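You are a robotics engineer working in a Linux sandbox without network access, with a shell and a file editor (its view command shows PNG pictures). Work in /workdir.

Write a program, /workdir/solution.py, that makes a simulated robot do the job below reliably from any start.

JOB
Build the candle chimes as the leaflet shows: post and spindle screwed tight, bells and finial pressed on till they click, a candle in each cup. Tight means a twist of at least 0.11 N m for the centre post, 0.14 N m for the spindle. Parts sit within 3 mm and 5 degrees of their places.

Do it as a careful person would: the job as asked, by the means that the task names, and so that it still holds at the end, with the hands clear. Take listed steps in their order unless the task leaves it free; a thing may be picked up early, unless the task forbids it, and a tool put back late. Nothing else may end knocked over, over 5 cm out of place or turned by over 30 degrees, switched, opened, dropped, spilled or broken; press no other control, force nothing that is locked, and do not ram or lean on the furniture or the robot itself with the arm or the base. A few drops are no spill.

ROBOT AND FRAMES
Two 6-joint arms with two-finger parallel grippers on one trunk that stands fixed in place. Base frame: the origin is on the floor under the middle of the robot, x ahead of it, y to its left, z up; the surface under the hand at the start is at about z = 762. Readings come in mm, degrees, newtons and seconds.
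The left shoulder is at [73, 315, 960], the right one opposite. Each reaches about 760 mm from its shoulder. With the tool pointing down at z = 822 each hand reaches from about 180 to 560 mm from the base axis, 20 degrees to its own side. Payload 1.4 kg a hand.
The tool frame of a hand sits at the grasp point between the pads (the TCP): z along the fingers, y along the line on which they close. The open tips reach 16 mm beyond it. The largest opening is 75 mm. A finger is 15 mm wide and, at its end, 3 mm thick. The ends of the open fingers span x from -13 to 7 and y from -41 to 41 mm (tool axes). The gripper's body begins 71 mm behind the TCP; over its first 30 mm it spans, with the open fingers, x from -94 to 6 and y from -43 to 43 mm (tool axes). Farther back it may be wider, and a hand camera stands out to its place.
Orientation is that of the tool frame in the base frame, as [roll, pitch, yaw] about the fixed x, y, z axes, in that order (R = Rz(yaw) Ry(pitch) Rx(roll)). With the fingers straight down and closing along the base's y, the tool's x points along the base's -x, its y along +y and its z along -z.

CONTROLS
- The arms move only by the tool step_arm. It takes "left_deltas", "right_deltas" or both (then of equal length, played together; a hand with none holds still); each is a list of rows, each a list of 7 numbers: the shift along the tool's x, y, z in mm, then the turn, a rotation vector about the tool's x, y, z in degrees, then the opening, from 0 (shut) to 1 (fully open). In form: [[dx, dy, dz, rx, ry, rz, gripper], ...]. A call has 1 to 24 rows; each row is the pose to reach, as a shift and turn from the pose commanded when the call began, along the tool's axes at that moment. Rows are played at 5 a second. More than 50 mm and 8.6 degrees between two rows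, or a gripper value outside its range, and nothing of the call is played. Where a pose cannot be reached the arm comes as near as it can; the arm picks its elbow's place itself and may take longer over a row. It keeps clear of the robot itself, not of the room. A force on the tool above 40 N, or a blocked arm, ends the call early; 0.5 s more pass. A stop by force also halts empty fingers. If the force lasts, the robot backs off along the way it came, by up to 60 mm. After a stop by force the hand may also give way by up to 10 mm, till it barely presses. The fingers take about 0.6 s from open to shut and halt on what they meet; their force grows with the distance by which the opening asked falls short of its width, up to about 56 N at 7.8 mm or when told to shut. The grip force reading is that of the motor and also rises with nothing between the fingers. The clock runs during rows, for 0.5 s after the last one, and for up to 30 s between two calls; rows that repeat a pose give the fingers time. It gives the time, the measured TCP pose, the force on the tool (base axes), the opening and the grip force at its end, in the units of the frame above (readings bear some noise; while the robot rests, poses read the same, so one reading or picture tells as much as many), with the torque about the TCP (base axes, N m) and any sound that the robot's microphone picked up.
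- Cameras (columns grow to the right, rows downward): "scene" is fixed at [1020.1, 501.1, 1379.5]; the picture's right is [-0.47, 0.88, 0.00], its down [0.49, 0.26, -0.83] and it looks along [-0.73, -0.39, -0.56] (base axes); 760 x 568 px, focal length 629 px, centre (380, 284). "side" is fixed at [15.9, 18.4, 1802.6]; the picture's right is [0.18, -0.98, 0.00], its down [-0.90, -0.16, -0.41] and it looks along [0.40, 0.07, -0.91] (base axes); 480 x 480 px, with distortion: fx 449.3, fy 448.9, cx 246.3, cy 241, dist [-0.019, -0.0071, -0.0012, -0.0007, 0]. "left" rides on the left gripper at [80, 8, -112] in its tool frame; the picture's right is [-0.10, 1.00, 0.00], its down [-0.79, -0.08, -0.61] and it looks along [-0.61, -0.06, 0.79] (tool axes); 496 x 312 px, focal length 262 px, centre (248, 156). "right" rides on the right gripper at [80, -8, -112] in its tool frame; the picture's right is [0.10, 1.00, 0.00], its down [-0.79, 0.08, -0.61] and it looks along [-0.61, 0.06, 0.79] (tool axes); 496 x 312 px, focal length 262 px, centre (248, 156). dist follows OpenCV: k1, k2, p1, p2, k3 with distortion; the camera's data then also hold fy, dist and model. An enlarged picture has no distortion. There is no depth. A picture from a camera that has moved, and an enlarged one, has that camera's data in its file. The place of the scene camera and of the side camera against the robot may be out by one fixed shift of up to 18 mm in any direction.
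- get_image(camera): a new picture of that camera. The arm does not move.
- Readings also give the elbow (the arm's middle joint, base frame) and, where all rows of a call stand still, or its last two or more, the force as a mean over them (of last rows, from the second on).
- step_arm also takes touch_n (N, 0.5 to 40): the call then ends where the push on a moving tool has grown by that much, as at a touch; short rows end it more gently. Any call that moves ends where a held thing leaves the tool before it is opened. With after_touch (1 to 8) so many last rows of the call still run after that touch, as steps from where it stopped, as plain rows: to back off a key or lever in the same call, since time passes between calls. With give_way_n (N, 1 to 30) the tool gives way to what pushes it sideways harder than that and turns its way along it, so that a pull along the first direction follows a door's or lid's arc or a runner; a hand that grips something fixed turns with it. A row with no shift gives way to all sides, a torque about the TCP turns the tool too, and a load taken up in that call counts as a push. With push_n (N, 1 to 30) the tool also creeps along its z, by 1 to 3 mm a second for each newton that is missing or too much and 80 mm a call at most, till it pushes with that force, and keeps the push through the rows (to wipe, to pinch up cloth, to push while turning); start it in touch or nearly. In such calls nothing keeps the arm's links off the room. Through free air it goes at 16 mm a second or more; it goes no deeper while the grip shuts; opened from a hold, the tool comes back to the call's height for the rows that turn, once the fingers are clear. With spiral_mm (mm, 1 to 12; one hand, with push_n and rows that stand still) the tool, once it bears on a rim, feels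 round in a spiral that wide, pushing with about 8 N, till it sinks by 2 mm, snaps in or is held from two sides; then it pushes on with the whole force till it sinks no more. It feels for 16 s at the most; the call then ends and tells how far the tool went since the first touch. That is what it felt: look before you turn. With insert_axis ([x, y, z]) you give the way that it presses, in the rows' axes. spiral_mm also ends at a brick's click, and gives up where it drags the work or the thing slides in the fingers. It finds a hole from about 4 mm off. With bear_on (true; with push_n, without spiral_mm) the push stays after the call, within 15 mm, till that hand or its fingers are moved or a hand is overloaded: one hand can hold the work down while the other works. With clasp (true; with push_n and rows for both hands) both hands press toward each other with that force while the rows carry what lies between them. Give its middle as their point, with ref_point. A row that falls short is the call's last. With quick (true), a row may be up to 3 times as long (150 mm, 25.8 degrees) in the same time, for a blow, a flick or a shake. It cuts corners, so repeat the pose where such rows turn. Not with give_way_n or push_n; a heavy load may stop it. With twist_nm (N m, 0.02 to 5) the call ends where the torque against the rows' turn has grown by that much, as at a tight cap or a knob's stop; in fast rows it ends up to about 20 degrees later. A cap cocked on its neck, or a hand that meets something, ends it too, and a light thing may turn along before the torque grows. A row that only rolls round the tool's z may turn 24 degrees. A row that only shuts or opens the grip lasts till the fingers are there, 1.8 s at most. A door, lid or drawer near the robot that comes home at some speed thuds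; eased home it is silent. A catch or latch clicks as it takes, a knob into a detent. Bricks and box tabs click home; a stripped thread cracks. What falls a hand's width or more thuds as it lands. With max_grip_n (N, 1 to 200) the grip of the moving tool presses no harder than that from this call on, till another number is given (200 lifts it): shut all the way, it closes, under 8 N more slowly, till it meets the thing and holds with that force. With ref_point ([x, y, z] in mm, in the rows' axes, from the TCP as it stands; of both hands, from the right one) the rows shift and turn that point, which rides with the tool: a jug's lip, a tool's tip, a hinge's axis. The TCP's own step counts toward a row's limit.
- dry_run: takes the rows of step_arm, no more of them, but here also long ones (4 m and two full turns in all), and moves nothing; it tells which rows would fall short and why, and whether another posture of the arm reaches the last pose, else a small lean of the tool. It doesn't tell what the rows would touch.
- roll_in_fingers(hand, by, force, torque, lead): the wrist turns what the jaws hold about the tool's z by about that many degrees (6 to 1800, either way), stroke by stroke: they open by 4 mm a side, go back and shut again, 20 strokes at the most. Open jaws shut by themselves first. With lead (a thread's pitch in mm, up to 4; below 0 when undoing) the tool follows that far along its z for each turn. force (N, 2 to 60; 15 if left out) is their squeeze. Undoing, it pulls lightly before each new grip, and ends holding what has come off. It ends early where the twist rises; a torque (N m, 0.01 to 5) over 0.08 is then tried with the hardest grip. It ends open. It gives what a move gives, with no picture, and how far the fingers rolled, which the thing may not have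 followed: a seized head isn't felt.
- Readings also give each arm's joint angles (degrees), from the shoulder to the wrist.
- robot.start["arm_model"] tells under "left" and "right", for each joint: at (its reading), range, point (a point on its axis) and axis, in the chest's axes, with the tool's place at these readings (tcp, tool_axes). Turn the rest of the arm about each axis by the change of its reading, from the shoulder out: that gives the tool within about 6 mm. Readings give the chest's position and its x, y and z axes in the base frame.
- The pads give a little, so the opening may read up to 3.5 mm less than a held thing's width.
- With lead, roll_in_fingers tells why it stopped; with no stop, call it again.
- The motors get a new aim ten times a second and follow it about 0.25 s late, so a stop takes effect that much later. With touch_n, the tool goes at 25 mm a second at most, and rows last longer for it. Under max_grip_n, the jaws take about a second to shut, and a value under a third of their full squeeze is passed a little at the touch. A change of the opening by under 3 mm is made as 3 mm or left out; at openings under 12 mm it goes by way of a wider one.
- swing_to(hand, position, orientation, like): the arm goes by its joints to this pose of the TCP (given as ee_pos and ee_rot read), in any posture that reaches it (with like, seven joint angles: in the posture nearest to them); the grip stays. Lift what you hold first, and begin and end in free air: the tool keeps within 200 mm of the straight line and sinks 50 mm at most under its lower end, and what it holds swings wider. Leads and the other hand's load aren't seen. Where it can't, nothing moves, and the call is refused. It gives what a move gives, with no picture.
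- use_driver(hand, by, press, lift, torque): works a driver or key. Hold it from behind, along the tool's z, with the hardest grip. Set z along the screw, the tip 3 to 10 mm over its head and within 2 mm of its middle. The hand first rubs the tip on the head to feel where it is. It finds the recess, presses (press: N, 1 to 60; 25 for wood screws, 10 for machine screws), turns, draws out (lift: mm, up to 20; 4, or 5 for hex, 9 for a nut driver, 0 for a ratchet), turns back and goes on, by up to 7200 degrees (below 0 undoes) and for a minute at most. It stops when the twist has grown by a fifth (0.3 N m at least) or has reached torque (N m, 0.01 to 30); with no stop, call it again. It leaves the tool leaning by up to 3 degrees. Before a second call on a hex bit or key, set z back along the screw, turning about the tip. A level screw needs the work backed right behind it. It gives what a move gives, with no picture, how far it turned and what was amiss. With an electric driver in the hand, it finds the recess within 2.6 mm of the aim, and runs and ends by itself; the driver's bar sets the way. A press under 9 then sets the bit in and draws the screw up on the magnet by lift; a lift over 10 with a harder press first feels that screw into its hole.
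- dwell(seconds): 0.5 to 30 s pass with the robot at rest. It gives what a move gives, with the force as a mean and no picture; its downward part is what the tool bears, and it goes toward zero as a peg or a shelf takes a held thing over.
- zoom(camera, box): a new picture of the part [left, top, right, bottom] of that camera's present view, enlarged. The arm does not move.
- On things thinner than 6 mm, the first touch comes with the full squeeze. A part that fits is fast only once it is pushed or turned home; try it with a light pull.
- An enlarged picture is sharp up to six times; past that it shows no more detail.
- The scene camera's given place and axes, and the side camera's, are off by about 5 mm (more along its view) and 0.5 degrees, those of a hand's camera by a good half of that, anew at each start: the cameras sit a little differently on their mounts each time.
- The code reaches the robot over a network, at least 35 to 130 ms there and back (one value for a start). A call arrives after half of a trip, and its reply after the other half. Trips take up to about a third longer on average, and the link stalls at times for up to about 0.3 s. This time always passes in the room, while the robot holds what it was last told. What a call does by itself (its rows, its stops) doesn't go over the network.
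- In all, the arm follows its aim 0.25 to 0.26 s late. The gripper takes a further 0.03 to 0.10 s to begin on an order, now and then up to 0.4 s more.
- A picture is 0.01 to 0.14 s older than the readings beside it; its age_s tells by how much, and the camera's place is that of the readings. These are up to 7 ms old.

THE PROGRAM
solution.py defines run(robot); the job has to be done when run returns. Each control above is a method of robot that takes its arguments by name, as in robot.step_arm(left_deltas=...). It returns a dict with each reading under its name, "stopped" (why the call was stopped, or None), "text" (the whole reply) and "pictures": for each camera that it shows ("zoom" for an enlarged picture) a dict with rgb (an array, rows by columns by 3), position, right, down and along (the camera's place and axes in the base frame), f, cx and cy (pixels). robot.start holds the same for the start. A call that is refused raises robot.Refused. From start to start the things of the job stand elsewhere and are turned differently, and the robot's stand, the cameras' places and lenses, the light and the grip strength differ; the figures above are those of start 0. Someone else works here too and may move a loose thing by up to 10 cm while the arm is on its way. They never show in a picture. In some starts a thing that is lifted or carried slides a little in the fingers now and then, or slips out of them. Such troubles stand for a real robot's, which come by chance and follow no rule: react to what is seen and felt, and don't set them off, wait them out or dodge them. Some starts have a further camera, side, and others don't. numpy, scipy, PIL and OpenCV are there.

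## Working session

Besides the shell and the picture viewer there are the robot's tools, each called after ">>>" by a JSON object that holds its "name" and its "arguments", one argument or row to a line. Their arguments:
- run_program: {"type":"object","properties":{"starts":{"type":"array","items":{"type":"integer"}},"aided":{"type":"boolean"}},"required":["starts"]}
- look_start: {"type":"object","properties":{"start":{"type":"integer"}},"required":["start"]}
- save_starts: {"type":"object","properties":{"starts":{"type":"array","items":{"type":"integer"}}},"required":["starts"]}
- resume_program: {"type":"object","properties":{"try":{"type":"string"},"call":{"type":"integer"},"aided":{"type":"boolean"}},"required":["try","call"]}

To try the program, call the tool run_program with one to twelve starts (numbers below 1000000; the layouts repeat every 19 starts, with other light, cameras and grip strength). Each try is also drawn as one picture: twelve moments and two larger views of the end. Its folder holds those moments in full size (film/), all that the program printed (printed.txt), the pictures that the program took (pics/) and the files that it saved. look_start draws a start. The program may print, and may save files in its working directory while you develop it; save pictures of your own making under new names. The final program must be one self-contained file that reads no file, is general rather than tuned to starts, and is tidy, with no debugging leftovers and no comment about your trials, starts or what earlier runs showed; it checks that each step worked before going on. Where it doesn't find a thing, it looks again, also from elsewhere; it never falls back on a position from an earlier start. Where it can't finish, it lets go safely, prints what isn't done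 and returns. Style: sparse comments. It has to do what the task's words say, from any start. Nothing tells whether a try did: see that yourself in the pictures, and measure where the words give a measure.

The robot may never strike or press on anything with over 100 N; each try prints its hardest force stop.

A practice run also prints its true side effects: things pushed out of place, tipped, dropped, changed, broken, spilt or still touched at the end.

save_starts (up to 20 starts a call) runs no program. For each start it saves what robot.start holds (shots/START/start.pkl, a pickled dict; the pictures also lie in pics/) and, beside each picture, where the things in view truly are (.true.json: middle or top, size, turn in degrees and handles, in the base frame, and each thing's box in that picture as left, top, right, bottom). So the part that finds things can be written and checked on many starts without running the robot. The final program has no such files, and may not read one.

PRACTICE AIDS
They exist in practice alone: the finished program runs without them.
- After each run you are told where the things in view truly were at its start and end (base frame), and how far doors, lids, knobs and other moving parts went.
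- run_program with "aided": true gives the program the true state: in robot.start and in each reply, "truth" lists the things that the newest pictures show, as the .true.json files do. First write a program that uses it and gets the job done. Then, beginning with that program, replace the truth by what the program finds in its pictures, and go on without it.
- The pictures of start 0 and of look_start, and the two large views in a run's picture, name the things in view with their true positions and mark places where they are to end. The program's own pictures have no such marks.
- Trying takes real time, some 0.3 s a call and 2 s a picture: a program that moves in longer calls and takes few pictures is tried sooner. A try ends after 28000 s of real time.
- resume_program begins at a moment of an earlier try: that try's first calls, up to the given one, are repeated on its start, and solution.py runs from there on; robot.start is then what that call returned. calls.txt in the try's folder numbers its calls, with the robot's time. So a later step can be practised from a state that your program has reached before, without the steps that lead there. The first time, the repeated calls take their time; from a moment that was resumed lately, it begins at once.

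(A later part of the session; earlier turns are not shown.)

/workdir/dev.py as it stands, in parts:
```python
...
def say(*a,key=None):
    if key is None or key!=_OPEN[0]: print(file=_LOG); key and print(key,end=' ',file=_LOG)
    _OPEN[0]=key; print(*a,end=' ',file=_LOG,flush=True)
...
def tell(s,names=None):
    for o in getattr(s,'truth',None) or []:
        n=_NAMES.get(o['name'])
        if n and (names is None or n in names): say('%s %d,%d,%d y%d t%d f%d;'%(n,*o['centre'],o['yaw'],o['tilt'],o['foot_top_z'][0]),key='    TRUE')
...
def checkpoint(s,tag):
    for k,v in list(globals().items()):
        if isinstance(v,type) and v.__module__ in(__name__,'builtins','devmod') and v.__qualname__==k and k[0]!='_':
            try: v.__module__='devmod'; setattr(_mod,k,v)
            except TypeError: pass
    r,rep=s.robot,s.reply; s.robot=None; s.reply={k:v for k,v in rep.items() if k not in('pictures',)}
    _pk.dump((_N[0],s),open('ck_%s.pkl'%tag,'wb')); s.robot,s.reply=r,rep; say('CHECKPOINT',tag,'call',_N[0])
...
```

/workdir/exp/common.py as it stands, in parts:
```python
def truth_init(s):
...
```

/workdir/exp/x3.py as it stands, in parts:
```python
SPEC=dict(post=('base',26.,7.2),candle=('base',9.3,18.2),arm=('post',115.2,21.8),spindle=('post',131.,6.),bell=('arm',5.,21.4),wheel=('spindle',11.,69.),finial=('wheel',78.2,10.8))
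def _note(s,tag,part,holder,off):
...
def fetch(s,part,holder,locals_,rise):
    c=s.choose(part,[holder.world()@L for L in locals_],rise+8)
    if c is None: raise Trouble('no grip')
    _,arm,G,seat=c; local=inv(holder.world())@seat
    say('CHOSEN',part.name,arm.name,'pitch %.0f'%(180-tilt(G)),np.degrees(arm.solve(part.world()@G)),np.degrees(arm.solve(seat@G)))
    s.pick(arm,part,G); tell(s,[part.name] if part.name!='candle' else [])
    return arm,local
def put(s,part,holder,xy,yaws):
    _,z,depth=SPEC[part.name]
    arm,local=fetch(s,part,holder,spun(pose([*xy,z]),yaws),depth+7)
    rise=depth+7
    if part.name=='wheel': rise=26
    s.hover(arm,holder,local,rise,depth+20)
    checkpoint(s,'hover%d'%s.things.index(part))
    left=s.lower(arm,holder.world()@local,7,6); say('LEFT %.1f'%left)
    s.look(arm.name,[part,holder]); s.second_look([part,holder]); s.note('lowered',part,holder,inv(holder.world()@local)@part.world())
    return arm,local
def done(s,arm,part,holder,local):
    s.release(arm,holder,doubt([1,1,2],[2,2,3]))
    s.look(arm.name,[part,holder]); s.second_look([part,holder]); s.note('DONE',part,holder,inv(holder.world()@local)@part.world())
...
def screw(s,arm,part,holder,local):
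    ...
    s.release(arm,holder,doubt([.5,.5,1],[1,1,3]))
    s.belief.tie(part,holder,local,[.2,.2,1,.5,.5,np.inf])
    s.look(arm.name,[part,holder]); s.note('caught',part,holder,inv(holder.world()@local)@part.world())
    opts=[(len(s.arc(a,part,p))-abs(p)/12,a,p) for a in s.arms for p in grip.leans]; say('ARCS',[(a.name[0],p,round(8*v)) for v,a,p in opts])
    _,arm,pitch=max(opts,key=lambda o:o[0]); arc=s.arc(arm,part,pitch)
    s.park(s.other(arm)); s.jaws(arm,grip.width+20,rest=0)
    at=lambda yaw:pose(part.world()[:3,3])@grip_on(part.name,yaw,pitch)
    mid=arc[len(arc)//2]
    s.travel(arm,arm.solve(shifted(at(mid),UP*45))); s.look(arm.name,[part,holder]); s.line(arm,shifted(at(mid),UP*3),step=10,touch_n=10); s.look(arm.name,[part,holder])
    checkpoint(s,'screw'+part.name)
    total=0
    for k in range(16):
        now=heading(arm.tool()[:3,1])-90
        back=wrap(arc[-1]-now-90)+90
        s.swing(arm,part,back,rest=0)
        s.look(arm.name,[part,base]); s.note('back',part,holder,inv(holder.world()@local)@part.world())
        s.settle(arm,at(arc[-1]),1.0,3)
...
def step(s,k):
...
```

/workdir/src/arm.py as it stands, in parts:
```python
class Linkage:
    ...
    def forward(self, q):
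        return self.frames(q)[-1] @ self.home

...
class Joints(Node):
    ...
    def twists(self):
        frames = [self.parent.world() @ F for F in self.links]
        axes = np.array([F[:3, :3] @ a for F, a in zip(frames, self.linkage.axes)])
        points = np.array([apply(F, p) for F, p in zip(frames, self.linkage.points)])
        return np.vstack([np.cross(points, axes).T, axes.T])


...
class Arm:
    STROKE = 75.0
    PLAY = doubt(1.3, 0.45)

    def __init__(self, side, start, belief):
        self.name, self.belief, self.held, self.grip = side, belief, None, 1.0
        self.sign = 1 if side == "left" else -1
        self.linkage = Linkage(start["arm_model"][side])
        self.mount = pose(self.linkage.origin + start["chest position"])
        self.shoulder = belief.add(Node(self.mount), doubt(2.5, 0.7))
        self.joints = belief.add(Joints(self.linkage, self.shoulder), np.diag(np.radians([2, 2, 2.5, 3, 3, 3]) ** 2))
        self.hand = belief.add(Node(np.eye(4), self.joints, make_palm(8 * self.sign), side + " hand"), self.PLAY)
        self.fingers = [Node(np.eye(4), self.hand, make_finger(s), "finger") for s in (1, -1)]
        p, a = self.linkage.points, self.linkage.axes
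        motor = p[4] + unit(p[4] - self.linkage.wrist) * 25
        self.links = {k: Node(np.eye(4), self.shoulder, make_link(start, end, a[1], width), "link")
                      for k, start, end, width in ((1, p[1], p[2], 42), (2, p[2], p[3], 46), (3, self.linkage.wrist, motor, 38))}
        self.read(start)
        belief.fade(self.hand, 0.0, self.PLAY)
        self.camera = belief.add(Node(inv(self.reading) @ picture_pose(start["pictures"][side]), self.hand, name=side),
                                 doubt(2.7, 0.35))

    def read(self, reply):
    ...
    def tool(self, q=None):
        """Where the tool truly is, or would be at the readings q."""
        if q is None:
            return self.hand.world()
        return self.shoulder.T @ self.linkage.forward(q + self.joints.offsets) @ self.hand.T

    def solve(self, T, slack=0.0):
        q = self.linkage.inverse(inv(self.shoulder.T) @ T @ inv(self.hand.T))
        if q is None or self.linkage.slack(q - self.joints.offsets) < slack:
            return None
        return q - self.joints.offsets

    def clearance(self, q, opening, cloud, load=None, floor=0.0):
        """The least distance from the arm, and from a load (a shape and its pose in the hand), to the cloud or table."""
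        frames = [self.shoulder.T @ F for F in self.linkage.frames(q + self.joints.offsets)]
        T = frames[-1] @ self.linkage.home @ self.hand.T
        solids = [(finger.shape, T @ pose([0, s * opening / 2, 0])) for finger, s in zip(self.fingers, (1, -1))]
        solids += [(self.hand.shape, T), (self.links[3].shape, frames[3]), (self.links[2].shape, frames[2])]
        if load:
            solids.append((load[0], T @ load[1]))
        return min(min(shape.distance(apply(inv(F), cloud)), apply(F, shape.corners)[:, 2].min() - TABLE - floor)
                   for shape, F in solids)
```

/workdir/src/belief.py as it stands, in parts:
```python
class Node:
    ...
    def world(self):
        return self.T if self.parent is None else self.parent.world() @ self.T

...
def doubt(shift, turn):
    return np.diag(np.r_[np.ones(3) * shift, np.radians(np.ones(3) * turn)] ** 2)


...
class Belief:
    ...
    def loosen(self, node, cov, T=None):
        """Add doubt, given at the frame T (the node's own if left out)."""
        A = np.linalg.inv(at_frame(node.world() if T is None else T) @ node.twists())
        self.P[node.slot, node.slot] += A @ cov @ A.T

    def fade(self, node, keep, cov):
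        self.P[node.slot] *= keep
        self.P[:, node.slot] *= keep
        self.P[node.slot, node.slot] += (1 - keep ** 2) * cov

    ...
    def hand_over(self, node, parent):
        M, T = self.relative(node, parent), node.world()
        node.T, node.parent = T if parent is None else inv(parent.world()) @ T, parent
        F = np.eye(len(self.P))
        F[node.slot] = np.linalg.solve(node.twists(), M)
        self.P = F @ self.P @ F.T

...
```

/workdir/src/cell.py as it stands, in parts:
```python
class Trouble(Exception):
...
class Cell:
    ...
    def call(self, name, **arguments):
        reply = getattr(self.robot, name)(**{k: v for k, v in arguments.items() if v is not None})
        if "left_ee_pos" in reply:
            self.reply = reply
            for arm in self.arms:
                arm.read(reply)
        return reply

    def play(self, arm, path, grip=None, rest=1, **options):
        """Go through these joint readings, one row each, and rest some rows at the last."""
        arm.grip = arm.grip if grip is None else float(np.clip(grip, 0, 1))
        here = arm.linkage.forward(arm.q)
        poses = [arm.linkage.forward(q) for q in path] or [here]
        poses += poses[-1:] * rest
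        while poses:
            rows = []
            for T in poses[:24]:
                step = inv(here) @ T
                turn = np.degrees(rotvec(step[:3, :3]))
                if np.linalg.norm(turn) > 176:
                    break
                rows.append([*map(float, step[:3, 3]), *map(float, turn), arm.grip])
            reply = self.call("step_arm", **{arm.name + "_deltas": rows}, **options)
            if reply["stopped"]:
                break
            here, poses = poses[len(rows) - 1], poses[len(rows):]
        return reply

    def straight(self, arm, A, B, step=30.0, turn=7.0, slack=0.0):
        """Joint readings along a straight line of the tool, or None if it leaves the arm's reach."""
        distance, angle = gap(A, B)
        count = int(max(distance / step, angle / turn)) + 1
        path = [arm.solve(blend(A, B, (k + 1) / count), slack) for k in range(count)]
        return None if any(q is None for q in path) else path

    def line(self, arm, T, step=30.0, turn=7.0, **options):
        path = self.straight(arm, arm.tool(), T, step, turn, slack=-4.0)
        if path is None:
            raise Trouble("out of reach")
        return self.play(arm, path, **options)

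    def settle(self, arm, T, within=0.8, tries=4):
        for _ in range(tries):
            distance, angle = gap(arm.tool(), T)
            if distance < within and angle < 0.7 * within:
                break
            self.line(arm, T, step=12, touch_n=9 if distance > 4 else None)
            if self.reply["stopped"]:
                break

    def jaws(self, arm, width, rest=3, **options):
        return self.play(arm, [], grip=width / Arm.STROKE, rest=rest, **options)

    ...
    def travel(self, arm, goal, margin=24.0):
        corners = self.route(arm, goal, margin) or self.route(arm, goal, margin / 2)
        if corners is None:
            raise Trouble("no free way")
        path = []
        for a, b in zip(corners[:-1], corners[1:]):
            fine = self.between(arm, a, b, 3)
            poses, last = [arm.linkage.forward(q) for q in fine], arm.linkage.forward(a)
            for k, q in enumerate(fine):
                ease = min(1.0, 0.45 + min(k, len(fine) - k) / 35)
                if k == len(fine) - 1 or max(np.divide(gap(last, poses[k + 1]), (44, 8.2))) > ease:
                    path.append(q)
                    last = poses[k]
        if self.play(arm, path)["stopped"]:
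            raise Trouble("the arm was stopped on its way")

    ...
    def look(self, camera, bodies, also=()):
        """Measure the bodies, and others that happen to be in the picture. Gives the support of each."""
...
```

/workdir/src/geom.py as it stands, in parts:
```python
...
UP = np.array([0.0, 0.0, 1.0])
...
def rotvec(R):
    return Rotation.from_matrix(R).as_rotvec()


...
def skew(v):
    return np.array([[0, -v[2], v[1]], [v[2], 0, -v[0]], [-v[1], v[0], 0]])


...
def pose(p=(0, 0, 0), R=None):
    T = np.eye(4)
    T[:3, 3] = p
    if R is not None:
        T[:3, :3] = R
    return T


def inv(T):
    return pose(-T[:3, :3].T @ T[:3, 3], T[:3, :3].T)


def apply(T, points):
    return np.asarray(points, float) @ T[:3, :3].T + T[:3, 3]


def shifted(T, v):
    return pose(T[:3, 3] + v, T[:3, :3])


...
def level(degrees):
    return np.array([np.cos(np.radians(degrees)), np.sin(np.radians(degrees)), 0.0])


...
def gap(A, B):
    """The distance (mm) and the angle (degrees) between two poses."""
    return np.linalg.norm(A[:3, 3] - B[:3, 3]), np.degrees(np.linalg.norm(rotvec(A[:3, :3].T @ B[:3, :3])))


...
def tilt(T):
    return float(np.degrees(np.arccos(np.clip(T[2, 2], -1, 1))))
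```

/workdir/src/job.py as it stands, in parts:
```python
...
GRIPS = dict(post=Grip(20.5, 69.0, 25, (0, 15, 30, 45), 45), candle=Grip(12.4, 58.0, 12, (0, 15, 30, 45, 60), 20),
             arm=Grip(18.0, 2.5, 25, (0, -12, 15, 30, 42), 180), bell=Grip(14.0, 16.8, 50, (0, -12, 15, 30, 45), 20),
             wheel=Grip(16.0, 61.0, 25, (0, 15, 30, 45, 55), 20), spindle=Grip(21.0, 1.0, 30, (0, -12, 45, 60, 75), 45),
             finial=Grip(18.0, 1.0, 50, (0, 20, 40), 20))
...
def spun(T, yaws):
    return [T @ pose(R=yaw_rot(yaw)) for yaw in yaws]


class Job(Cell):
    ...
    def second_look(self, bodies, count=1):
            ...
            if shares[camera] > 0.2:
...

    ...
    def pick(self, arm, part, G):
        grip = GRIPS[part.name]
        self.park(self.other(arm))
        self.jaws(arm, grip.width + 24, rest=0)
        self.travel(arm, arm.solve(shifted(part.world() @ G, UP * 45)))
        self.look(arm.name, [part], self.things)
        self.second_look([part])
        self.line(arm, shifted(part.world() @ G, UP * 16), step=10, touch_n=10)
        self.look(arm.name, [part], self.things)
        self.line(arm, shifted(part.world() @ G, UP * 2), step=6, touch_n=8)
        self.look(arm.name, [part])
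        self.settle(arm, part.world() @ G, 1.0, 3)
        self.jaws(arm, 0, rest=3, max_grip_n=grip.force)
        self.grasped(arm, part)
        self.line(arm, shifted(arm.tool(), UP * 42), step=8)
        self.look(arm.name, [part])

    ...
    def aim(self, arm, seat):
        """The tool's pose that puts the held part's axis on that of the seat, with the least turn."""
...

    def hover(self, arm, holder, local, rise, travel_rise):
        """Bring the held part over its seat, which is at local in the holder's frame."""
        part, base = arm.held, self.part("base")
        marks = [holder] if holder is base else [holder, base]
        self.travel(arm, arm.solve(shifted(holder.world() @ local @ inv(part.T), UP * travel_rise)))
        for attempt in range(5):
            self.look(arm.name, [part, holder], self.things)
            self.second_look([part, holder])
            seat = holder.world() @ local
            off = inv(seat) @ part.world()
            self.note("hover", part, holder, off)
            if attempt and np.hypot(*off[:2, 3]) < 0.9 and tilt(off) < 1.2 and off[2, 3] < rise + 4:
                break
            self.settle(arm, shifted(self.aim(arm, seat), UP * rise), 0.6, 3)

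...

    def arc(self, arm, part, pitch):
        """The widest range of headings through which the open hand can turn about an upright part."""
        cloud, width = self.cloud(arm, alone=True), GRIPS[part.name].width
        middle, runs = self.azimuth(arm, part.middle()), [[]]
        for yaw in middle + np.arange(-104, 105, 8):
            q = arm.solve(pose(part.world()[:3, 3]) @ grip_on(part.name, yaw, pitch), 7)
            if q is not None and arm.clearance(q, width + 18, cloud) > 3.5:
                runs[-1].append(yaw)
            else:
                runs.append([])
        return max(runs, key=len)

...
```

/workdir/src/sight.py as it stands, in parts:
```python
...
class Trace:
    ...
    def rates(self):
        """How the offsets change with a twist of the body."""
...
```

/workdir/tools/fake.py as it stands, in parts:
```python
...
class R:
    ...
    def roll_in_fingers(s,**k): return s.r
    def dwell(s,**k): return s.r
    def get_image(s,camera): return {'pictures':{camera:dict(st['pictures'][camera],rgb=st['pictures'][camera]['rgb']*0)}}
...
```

```bash
cd /workdir && python3 - <<'E'
s=open('src/arm.py').read()
s=s.replace('''    PLAY = doubt(1.3, 0.45)
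''','''    PLAY = doubt(1.3, 0.45)
    STIFFNESS = np.array([80, 80, 80, 10, 10, 10]) * 1000.0
    FRICTION = np.radians([0.1, 0.3, 0.35, 0.45, 0.2, 0.15])
''')
s=s.replace('''        belief.fade(self.hand, 0.0, self.PLAY)
        self.camera''','''        self.aimed, self.lead = self.q, np.zeros(6)
        belief.fade(self.hand, 0.0, self.PLAY)
        self.camera''')
s=s.replace('''    def clearance(self, q, opening''','''    def rates(self, point):
        """How each joint shifts this point and turns the tool."""
        J = self.joints.twists()
        return np.vstack([J[:3] - skew(point) @ J[3:], J[3:]])

    def bend(self, point, newtons):
        """How far the soft joints must be aimed past their places to push straight down at this point."""
        return -newtons * self.rates(point)[2] / self.STIFFNESS

    def effort(self, point):
        """The force (N) and torque (N m) that the motors exert at this point, their friction included."""
        return np.linalg.solve(self.rates(point).T, self.STIFFNESS * (self.aimed - self.q)) / [1, 1, 1, 1000, 1000, 1000]

    def clearance(self, q, opening''')
open('src/arm.py','w').write(s)
s=open('src/cell.py').read()
a=s.index('    def play('); b=s.index('    def straight(')
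s=s[:a]+'''    def command(self, arm, aims, **options):
        """Aim the motors at these joint angles, a row each."""
        poses, last = [], arm.aimed
        for q in aims:
            count = int(max(np.divide(gap(arm.linkage.forward(last), arm.linkage.forward(q)), (47, 8.4))) * 1.01) + 1
            poses += [(p, arm.linkage.forward(p)) for p in np.linspace(last, q, count + 1)[1:]]
            last = q
        while poses:
            rows, here = [], inv(arm.linkage.forward(arm.aimed))
            for q, T in poses[:24]:
                turn = np.degrees(rotvec((here @ T)[:3, :3]))
                if np.linalg.norm(turn) > 174:
                    break
                rows.append([*map(float, (here @ T)[:3, 3]), *map(float, turn), arm.grip])
            reply = self.call("step_arm", **{arm.name + "_deltas": rows}, **options)
            arm.aimed, poses = poses[len(rows) - 1][0], poses[len(rows):]
            if reply["stopped"] or "out of reach" in reply["text"]:
                self.slacken(arm)
                return reply["stopped"] or "out of reach"
        return None

    def slacken(self, arm):
        """Make the commanded pose the measured one, as a stop at a touch does."""
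        for _ in range(4):
            if "now the measured one" in self.reply["text"]:
                break
            rows = [[*map(float, arm.reading[2, :3] * rise), 0.0, 0.0, 0.0, arm.grip] for rise in (2, 4, 6, 3, 0)]
            self.call("step_arm", **{arm.name + "_deltas": rows}, touch_n=0.5)
        arm.aimed, arm.lead = arm.q, np.zeros(6)

    def play(self, arm, path, rest=1, bend=0.0, **options):
        """Go through these joint readings, aiming past them by what friction holds back. Gives why it stopped short."""
        far = np.clip(np.abs(np.degrees(path[-1] - arm.q)) / 3, 0, 1)
        lead = (1 - far) * arm.lead + far * arm.FRICTION * np.sign(path[-1] - ([arm.q] + path)[-min(len(path), 5) - 1])
        old = arm.aimed - arm.q
        aims = [q + old + (lead + bend - old) * min(1, (k + 1) / min(len(path), 3)) for k, q in enumerate(path)]
        stop = self.command(arm, aims + aims[-1:] * rest, **options)
        if not stop and not np.any(bend):
            arm.lead = np.clip((lead + arm.aimed - arm.q) / 2, -0.016, 0.016)
        return stop

'''+s[b:]
s=s.replace('''            self.line(arm, T, step=12, touch_n=9 if distance > 4 else None)
            if self.reply["stopped"]:
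                break
''','''            if self.line(arm, T, step=8, touch_n=18 if distance > 6 else None):
                break
''')
s=s.replace('''        return self.play(arm, [], grip=width / Arm.STROKE, rest=rest, **options)''','''        arm.grip = float(np.clip(width / Arm.STROKE, 0, 1))
        self.command(arm, [arm.aimed] * rest, **options)''')
s=s.replace('''if self.play(arm, path)["stopped"]:''','''if self.play(arm, path):''').replace("(44, 8.2)","(42, 7.8)")
s=s.replace("def jaws(self, arm, width, rest=3,","def jaws(self, arm, width, rest=1,")
open('src/cell.py','w').write(s)

s=open('src/job.py').read()
s=s.replace("self.jaws(arm, grip.width + 24, rest=0)","self.jaws(arm, grip.width + 24)").replace("touch_n=10","touch_n=18").replace("step=6, touch_n=8","step=6, touch_n=18")
a=s.index('    def hover('); b=s.index('    def arc(')
s=s[:a]+'''    def offset(self, part, holder, local):
        return inv(holder.world() @ local) @ part.world()

    def note(self, *a):
        pass

    def hover(self, arm, holder, local, height):
        """Line the held part up at this height over its seat, which is at local in the holder's frame."""
        part = arm.held
        for attempt in range(6):
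            self.look(arm.name, [part, holder], self.things)
            self.second_look([part, holder])
            off = self.offset(part, holder, local)
            self.note("hover", part, holder, off)
            for _ in range(5):
                now = self.offset(part, holder, local)
                if np.hypot(*now[:2, 3]) < 0.7 and tilt(now) < 1.0 and -1.2 < now[2, 3] - height < 2.5:
                    break
                above = height + 0.25 * max(0.0, now[2, 3] - height - 4)
                self.line(arm, shifted(self.aim(arm, holder.world() @ local), UP * above), step=5, rest=0)
            if np.hypot(*off[:2, 3]) < 1.6 and tilt(off) < 1.6 and off[2, 3] < height + 5:
                break

    def sink(self, arm, holder, local):
        """Go down in short steps till the part is seated or something holds it up; gives the height that is left."""
        part = arm.held
        goal = self.offset(part, holder, local)[2, 3]
        while True:
            goal = max(goal - 3.0, -3.5)
            self.line(arm, shifted(self.aim(arm, holder.world() @ local), UP * goal), step=1.6, rest=0)
            height = self.offset(part, holder, local)[2, 3]
            if goal == -3.5 or height - goal > 5.5:
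                return height

    def enter(self, arm, holder, local, depth):
        part = arm.held
        for attempt in range(9):
            aside = shifted(local, level(137.5 * attempt) * 0.55 * np.sqrt(max(0, attempt - 1)))
            self.hover(arm, holder, aside, depth + 3.5)
            self.sink(arm, holder, aside)
            self.look(arm.name, [part, holder])
            self.second_look([part, holder])
            off = self.offset(part, holder, local)
            self.note("sunk", part, holder, off)
            if off[2, 3] < min(depth / 2, 4.0):
                return
            self.line(arm, shifted(arm.tool(), UP * (depth + 4 - off[2, 3])), step=3, rest=0)
        raise Trouble(f"the {part.name} would not go on")

    def bear(self, arm, newtons, home):
        """Push straight down on the held part; the joints stay near home, their angles before the push."""
        point = apply(arm.held.world(), UP * GRIPS[arm.held.name].lowest)
        goal = 0.3 * home + 0.7 * arm.q + arm.bend(point, newtons)
        return self.command(arm, list(np.linspace(arm.aimed, goal, 5)[1:]) + [goal])

    def release(self, arm, holder, cov, rise=40):
        part = arm.held
        self.belief.hand_over(part, holder)
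        arm.held = None
        self.jaws(arm, GRIPS[part.name].width + 16, rest=3)
        self.belief.loosen(part, cov)
        if rise:
            self.line(arm, shifted(arm.tool(), UP * rise), step=10)

'''+s[b:]
open('src/job.py','w').write(s)
s=open('exp/x3.py').read()
s=s.replace("candle=('base',9.3,18.2)","candle=('base',10.,17.5)").replace("spindle=('post',131.,6.),bell=('arm',5.,21.4),wheel=('spindle',11.,69.),finial=('wheel',78.2,10.8)","spindle=('post',133.,4.),bell=('arm',8.,9.),wheel=('spindle',8.,22.),finial=('wheel',79.2,9.8)")
a=s.index('def put('); b=s.index('def done(')
s=s[:a]+'''def put(s,part,holder,xy,yaws):
    _,z,depth=SPEC[part.name]; over=dict(wheel=72,bell=18.4).get(part.name,depth)
    arm,local=fetch(s,part,holder,spun(pose([*xy,z]),yaws),over+7)
    s.travel(arm,arm.solve(shifted(holder.world()@local@inv(part.T),UP*(over+18))))
    checkpoint(s,'hover%d'%s.things.index(part))
    s.enter(arm,holder,local,depth)
    return arm,local
'''+s[b:]
open('exp/x3.py','w').write(s)
E
cat > exp/x4.py <<'E'
def press(s,arm,part,holder,local):
    home=arm.q
    for f in range(4,41,4):
        stop=s.bear(arm,f,home); say('eff',arm.effort(part.world()[:3,3]),'e',np.degrees(arm.aimed-arm.q),key='=')
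        s.call('zoom',camera='scene',box=[0,0,760,568]); tell(s,[part.name])
        if 'click' in s.reply['text'] or stop: break
    for f in (f*.6,f*.3,0): s.bear(arm,f,home)
def run(robot):
    import traceback
    s=Job(robot); truth_init(s)
    base,post,bar,spindle,wheel,finial=[s.part(n) for n in('base','post','arm','spindle','wheel','finial')]; any_=range(0,360,20)
    step(s,0)
    a=s.arms[0]; say(robot.dry_run(left_deltas=[[0,0,0,0,0,0,1],[0,0,600,0,0,0,1]])); say(robot.dry_run(left_deltas=[[0,0,10,0,0,0,1]])); _N[0]+=2
    for b,h,xy in [(s.part('bell'),bar,(58.2,0)),(finial,wheel,(0,0))]:
        try:
            arm,local=put(s,b,h,xy,any_); press(s,arm,b,h,local); done(s,arm,b,h,local)
        except Exception: say(traceback.format_exc())
E
sed -i 's/    def dwell(s/    def dry_run(s,**k): return {"text":""}\n    def dwell(s/' tools/fake.py
./mk.sh dev.py exp/common.py exp/x3.py exp/x4.py; export OMP_NUM_THREADS=1 OPENBLAS_NUM_THREADS=1; python3 tools/fake.py 7; grep -A8 Traceb /tmp/fake/log.txt; tail -3 /tmp/fake/log.txt
```

```text
cpu 12.387453079223633
   @122 scene: whee 0/0.0 
DONE off [-125.5   33.7 -270.3] tilt 32.2 sd [16.7 15.6 14.5] 
    TRUE wheel 461,-310,806 y-136 t0 f762; finial 391,305,771 y49 t95 f760; wheel 461,-310,806 y-136 t0 f762; finial 391,305,771 y49 t95 f760; wheel 461,-310,806 y-136 t0 f762; finial 391,305,771 y49 t95 f760; wheel 461,-310,806 y-136 t0 f762; finial 391,305,771 y49 t95 f760; 
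```

```bash
cd /workdir && ls && cat mk.sh && cat order.txt && wc -l src/*.py exp/*.py dev.py tools/*.py
```

```text
dev.py
exp
fing.npy
mk.sh
order.txt
par.json
pics
runs
shots
solution.py
src
src_old
start0
tools
#!/bin/bash
# usage: mk.sh [extra files...]  builds solution.py
cd /workdir; : > solution.py
for f in $(cat order.txt); do [ -f src/$f.py ] && { cat src/$f.py; printf '\n\n'; } >> solution.py; done
for f in "$@"; do cat $f >> solution.py; printf '\n\n' >> solution.py; done
python3 - <<'P'
s=open('/workdir/solution.py').read().rstrip()+'\n'; open('/workdir/solution.py','w').write(s); compile(s,'s','exec')
P
geom shape parts belief sight arm cell find job
  171 src/arm.py
  109 src/belief.py
  229 src/cell.py
   91 src/geom.py
  223 src/job.py
   67 src/parts.py
  139 src/shape.py
  202 src/sight.py
   57 exp/basic.py
   32 exp/common.py
   31 exp/e1.py
   22 exp/e2.py
   53 exp/x1.py
    9 exp/x2.py
   99 exp/x3.py
   17 exp/x4.py
   13 exp/x5.py
   59 dev.py
   22 tools/L.py
   68 tools/calib.py
   36 tools/dyn.py
   28 tools/fake.py
   74 tools/fing.py
   17 tools/lib.py
   14 tools/mont.py
   22 tools/rect.py
 1904 total
```

```bash
cd /workdir && cat src/geom.py src/shape.py src/parts.py
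```

```text
import collections
import itertools

import numpy as np
import cv2
from scipy.ndimage import maximum_filter1d
from scipy.spatial import ConvexHull
from scipy.spatial.transform import Rotation

TABLE = 762.0
UP = np.array([0.0, 0.0, 1.0])


def unit(v):
    v = np.asarray(v, float)
    return v / max(np.linalg.norm(v), 1e-12)


def rot(vector):
    return cv2.Rodrigues(np.asarray(vector, float).reshape(3))[0]


def rotvec(R):
    return Rotation.from_matrix(R).as_rotvec()


def yaw_rot(degrees):
    return rot(UP * np.radians(degrees))


def skew(v):
    return np.array([[0, -v[2], v[1]], [v[2], 0, -v[0]], [-v[1], v[0], 0]])


def angle_about(axis, a, b):
    return np.arctan2(np.cross(a, b) @ axis, a @ b - (a @ axis) * (b @ axis))


def pose(p=(0, 0, 0), R=None):
    T = np.eye(4)
    T[:3, 3] = p
    if R is not None:
        T[:3, :3] = R
    return T


def inv(T):
    return pose(-T[:3, :3].T @ T[:3, 3], T[:3, :3].T)


def apply(T, points):
    return np.asarray(points, float) @ T[:3, :3].T + T[:3, 3]


def shifted(T, v):
    return pose(T[:3, 3] + v, T[:3, :3])


def wrap(a, period=360.0):
    return (a + period / 2) % period - period / 2


def heading(v):
    return float(np.degrees(np.arctan2(v[1], v[0])))


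def level(degrees):
    return np.array([np.cos(np.radians(degrees)), np.sin(np.radians(degrees)), 0.0])


def tool_rot(yaw, pitch=0.0):
    """Fingers down with the camera behind them, leaned by pitch toward the heading yaw."""
    return yaw_rot(yaw) @ rot([0, -np.radians(pitch), 0]) @ np.diag([-1.0, 1.0, -1.0])


def gap(A, B):
    """The distance (mm) and the angle (degrees) between two poses."""
    return np.linalg.norm(A[:3, 3] - B[:3, 3]), np.degrees(np.linalg.norm(rotvec(A[:3, :3].T @ B[:3, :3])))


def blend(A, B, t):
    return pose(A[:3, 3] + t * (B[:3, 3] - A[:3, 3]), rot(t * rotvec(B[:3, :3] @ A[:3, :3].T)) @ A[:3, :3])


def turned_about(T, point, vector):
    R = rot(vector)
    return pose(point - R @ point, R) @ T


def tilt(T):
    return float(np.degrees(np.arccos(np.clip(T[2, 2], -1, 1))))
BRASS, WAX, STEEL, DARK, WOOD, PAPER = range(6)


class Shape:
    """A rigid union of turned and flat-sided solids, with the edges that they show."""

    def __init__(self, grain=5.0):
        self.grain = grain
        self.cloud = np.zeros((0, 3))
        self.cones = np.zeros((0, 7))
        self.rings = np.zeros((0, 11))
        self.lines = np.zeros((0, 14))
        self.hulls = []
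        self.corners = np.zeros((0, 3))

    def turned(self, profile, stuff, at=(0.0, 0.0), drawn=True):
        """The profile (r, z) runs from the bottom outward and up; where it runs down it is a bore."""
        p = np.array(profile, float)
        d = np.diff(p, axis=0)
        normal = np.c_[d[:, 1], -d[:, 0]] / np.linalg.norm(d, axis=1)[:, None]
        for a, b in zip(p[:-1], p[1:]):
            if b[1] > a[1]:
                self.cones = np.vstack([self.cones, [*at, a[1], b[1], a[0], b[0], stuff + (0 if drawn else 0.25)]])
        for i in range(1, len(p) - 1 if drawn else 0):
            sharp = normal[i - 1] @ normal[i] < 0.86
            sunk = 7.0 if d[i - 1, 1] < 0 else 0.0
            self.rings = np.vstack([self.rings, [*at, p[i, 1], p[i, 0], *normal[i - 1], *normal[i], sharp, sunk, stuff]])
        for a, b in zip(p[:-1], p[1:]):
            for r, z in np.linspace(a, b, int(np.linalg.norm(b - a) / self.grain) + 2):
                around = np.linspace(0, 360, int(2 * np.pi * r / self.grain) + 3, endpoint=False)
                self.scatter([level(t) * r + [*at, z] for t in around])
        ring = np.array([level(a) for a in range(0, 360, 30)])
        self.corners = np.vstack([self.corners] + [ring * r + [*at, z] for r, z in p])
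        return self

    def convex(self, points, stuff, drawn=True):
        hull = ConvexHull(points)
        eq, pts = hull.equations, hull.points
        bounds = np.vstack([np.c_[np.eye(3), -pts.max(0)], np.c_[-np.eye(3), pts.min(0)]])
        self.hulls.append((np.unique(np.round(np.vstack([eq, bounds]), 4), axis=0), stuff))
        self.corners = np.vstack([self.corners, pts[hull.vertices]])
        for triangle in pts[hull.simplices]:
            n = int(np.ptp(triangle, axis=0).max() / self.grain * 1.3) + 1
            self.scatter(np.array([(i, j, n - i - j) for i in range(n + 1) for j in range(n + 1 - i)]) @ triangle / n)
        for i, others in enumerate(hull.neighbors if drawn else []):
            for j in others:
                bend = eq[i, :3] @ eq[j, :3]
                if j > i and bend < 0.9995:
                    a, b = np.intersect1d(hull.simplices[i], hull.simplices[j])
                    self.lines = np.vstack([self.lines, [*pts[a], *pts[b], *eq[i, :3], *eq[j, :3], bend < 0.6, stuff]])
        return self

    def scatter(self, points):
        cloud = np.vstack([self.cloud, points])
        self.cloud = cloud[np.unique(np.round(cloud / self.grain * 1.2), axis=0, return_index=True)[1]]

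    def distance(self, points):
        """A lower bound of the distance from the flat-sided solids to the nearest point."""
        low, high = self.corners.min(0), self.corners.max(0)
        points = points[np.all((points > low - 45) & (points < high + 45), axis=1)]
        if not len(points):
            return 45.0
        return min(45.0, *((points @ planes[:, :3].T + planes[:, 3]).max(1).min() for planes, _ in self.hulls))

    def box(self, low, high, stuff, drawn=True):
        return self.convex(list(itertools.product(*zip(low, high))), stuff, drawn)

    def edges(self, eye, step):
        """Rows of point, direction, outward normal (zero on a crease), depth to skip and stuff."""
        out = [np.zeros((0, 11))]
        if len(self.rings):
            count = np.clip(np.round(self.rings[:, 3] * 2 * np.pi / step), 6, 240).astype(int)
            g, t = spread(self.rings, count)
            radial = np.c_[np.cos(2 * np.pi * t), np.sin(2 * np.pi * t), 0 * t]
            p = g[:, :3] + radial * g[:, 3:4]
            n1, n2 = (radial * g[:, k:k + 1] + UP * g[:, k + 1:k + 2] for k in (4, 6))
            out.append(seen_edges(eye, p, np.cross(UP, radial), n1, n2, g[:, 8], g[:, 9], g[:, 10]))
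        if len(self.lines):
            length = np.linalg.norm(self.lines[:, 3:6] - self.lines[:, :3], axis=1)
            g, t = spread(self.lines, np.clip(np.round(length / step), 0, 60).astype(int))
            d = g[:, 3:6] - g[:, :3]
            out.append(seen_edges(eye, g[:, :3] + d * t[:, None], d, g[:, 6:9], g[:, 9:12], g[:, 12], 0 * t, g[:, 13]))
        c = self.cones[self.cones[:, 6] % 1 == 0]
        if len(c):
            slope = (c[:, 5] - c[:, 4]) / (c[:, 3] - c[:, 2])
            away = eye[:2] - c[:, :2]
            cos = (c[:, 4] + slope * (eye[2] - c[:, 2])) / np.maximum(np.hypot(*away.T), 1e-6)
            count = np.round(np.hypot(c[:, 3] - c[:, 2], c[:, 5] - c[:, 4]) / step).clip(1, 60).astype(int)
            for side in (1, -1):
                angle = np.arctan2(away[:, 1], away[:, 0]) + side * np.arccos(cos.clip(-1, 1))
                g, t = spread(np.c_[c, slope, angle], count * (np.abs(cos) < 1))
                radial = np.c_[np.cos(g[:, 8]), np.sin(g[:, 8]), 0 * t]
                d = radial * (g[:, 5:6] - g[:, 4:5]) + UP * (g[:, 3:4] - g[:, 2:3])
                p = g[:, :3] + radial * g[:, 4:5] + d * t[:, None]
                out.append(np.c_[p, d, radial - UP * g[:, 7:8], 0 * t, g[:, 6]])
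        return np.vstack(out)

    def hits(self, a, b, shrink=0.15):
        """Which kinds of stuff (as bits) each segment from a to b passes through."""
        bits = np.zeros(len(a), int)
        d = b - a
        middle = (self.corners.min(0) + self.corners.max(0)) / 2
        reach = np.linalg.norm(self.corners - middle, axis=1).max() + abs(shrink)
        t = (((middle - a) * d).sum(1) / (d * d).sum(1)).clip(0, 1)
        near = np.flatnonzero(np.linalg.norm(a + d * t[:, None] - middle, axis=1) < reach)
        if not len(near):
            return bits
        a, d = a[near], d[near]
        if len(self.cones):
            c = self.cones.T[:, None, :]
            x, y, z, dx, dy = a[:, :1] - c[0], a[:, 1:2] - c[1], a[:, 2:], d[:, :1], d[:, 1:2]
            dz = np.where(np.abs(d[:, 2:]) < 1e-6, 1e-6, d[:, 2:])
            t0, t1 = (c[2] + 0.02 - z) / dz, (c[3] - 0.02 - z) / dz
            t0, t1 = np.maximum(np.minimum(t0, t1), 0), np.minimum(np.maximum(t0, t1), 1)
            slope = (c[5] - c[4]) / (c[3] - c[2])
            r, dr = c[4] - shrink + slope * (z - c[2]), slope * dz
            qa, qb, qc = dx * dx + dy * dy - dr * dr, x * dx + y * dy - r * dr, x * x + y * y - r * r
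            inside = np.zeros(t0.shape, bool)
            for t in (t0, t1, np.clip(-qb / np.where(np.abs(qa) < 1e-9, 1e-9, qa), t0, t1)):
                inside |= (qa * t + 2 * qb) * t + qc < 0
            bits[near] |= np.bitwise_or.reduce((inside & (t1 > t0)) << c[6].astype(int), axis=1)
        for planes, stuff in self.hulls:
            gap, rate = a @ planes[:, :3].T + planes[:, 3] + shrink, d @ planes[:, :3].T
            t = -gap / np.where(np.abs(rate) < 1e-9, 1e-9, rate)
            enter = np.where(rate <= -1e-9, t, 0).max(1).clip(0, None)
            leave = np.where(rate > -1e-9, t, 1).min(1).clip(None, 1)
            bits[near] |= (leave > enter) << stuff
        return bits


def spread(rows, count):
    index = np.repeat(np.arange(len(rows)), count)
    return rows[index], (np.arange(len(index)) - (np.cumsum(count) - count)[index] + 0.5) / count[index]


def seen_edges(eye, p, d, n1, n2, sharp, sunk, stuff):
    f1, f2 = ((n * (eye - p)).sum(1) > 0 for n in (n1, n2))
    rim = f1 != f2
    return np.c_[p, d, (n1 + n2) * rim[:, None], sunk, stuff][rim | (f1 & f2 & (sharp > 0))]
CUP_RADIUS, PEG_RADIUS, STRIKER_RADIUS = 55.4, 58.2, 35.0


def octagon(corner, z):
    return [level(22.5 + 45 * k) * corner + UP * z for k in range(8)]


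def make_shapes():
    """Each part stands on z = 0 with its axis along z."""
    base = Shape(7).turned([(0, 1.5), (78, 1.5), (78, 7.3), (74, 9.3), (18, 9.3), (12, 21.6), (2.9, 21.6), (2.9, 32.2),
                            (2, 33.2), (0, 33.2)], BRASS)
    for k in range(4):
        base.turned([(12, 9.3), (10.4, 9.3), (10.4, 27.5), (8.6, 27.5), (6.8, 25.3), (6.8, 9.3)], BRASS,
                    level(45 + 90 * k)[:2] * CUP_RADIUS)
    post = Shape().turned([(0, 0), (12, 0), (12, 3), (8, 14), (5.8, 14), (5.8, 68.4)], BRASS)
    post.convex(octagon(6.2, 67.4) + octagon(10.6, 71.4) + octagon(10.6, 95) + octagon(6.4, 101.2), BRASS)
    post.turned([(6, 101.2), (8, 115.2), (2.9, 115.2), (2.9, 136), (2, 137), (0, 137)], BRASS)
    arm = Shape(4).turned([(0, 0), (9, 0), (9, 11.8), (3.4, 11.8), (3.4, 0)], BRASS)
    for s in (1, -1):
        arm.box((s * 8.4, -6.6, 0), (s * 66, 6.6, 3.7), BRASS)
        arm.turned([(6, 3.7), (4.3, 3.7), (4.3, 16), (2.3, 16), (2.3, 24.4), (1.3, 26.4), (0, 26.4)], BRASS,
                   (s * PEG_RADIUS, 0))
    wheel = Shape().turned([(0, 50), (8, 50), (8, 78.2), (2.5, 78.2), (2.5, 87), (1.3, 89), (0, 89)], BRASS)
    vane = np.array([(x, s * y, z) for x, y in ((7, 1.5), (54.5, 16.2), (62.2, 15.2), (64.2, 11.2))
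                     for s in (1, -1) for z in (-0.5, 0.5)]) @ rot([np.radians(25), 0, 0]).T
    for k in range(9):
        wheel.convex(vane @ yaw_rot(40 * k).T + UP * 52, BRASS)
    for k in range(3):
        wheel.turned([(0, 0), (2, 0), (3.6, 3), (3.6, 5.5), (1, 9), (1, 51)], BRASS, level(120 * k)[:2] * STRIKER_RADIUS)
    spindle = Shape(4).convex(octagon(11.3, 0) + octagon(11.3, 16), BRASS).turned([(9.9, 16), (2.5, 21)], BRASS)
    spindle.turned([(2, 21), (2, 75.8), (0.3, 80)], STEEL)
    finial = Shape(4).turned([(0, 0), (8, 0), (8, 12.2), (9.5, 18.2), (8.6, 24), (6.3, 30), (3.5, 36), (0.3, 41.8)], BRASS)
    bell = Shape().turned([(0, 0), (17, 0), (16.2, 4), (13.6, 9), (11.2, 13), (7, 15.8), (7, 27), (4, 30), (0, 30)], STEEL)
    candle = Shape().turned([(0, 0), (5.6, 0), (6.1, 20), (6.1, 89.5), (4.5, 96.5), (1.5, 100), (0, 100)], WAX)
    candle.scatter([UP * 107])
    rack = Shape(9).box((-95, -23.5, 0), (95, 23.5, 26), WOOD)
    leaflet = Shape(20).convex([(x, y, z) for x in (-210, 210) for y, z in ((-96, 0), (-93, 0), (54, 265), (57, 264))], PAPER)
    leaflet.convex([(x, y, z) for x in (-200, 200) for y, z in ((-90, 0), (96, 0), (10, 175))], PAPER, drawn=False)
    return dict(base=base, post=post, arm=arm, wheel=wheel, spindle=spindle, finial=finial, bell=bell, candle=candle,
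                rack=rack, leaflet=leaflet)


def make_finger(side):
    """Sections along z: front x, back x, inner y, outer y at the front and at the back."""
    sections = [[(front, side * inner, z), (front, side * t1, z), (back, side * inner, z), (back, side * t2, z)]
                for z, front, back, inner, t1, t2 in ((14.3, 5.9, -6.7, 0, 2.5, 2.6), (-13.4, 6.9, -29.4, 0, 6.6, 9),
                                                      (-37, 7, -57, 0, 16.5, 17), (-47, 7, -101, 0, 20.7, 21),
                                                      (-64, 7, -101, 0, 26, 22))]
    finger = Shape(9)
    for k in range(4):
        finger.convex(sections[k] + sections[k + 1], DARK, drawn=k < 2)
    finger.lines = finger.lines[~np.isclose(finger.lines[:, 2], finger.lines[:, 5]) | (finger.lines[:, 2] > 0)]
    finger.lines[:, 12] = 0
    return finger


def make_palm(camera_y):
    palm = Shape(16).box((-94, -52, -90), (7, 52, -65), DARK, False).box((-78, -34, -200), (-12, 34, -90), DARK, False)
    return palm.box((-12, -8, -134), (80, 8, -116), DARK, False).box(
        (72, camera_y - 16, -142), (104, camera_y + 16, -104), DARK, False)


def make_link(a, b, across, width):
    along = unit(b - a)
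    ends = (a - along * width, b + along * width)
    return Shape(22).convex([p + (across * s + np.cross(along, across) * t) * width
                             for p in ends for s in (1, -1) for t in (1, -1)], DARK, False)
```

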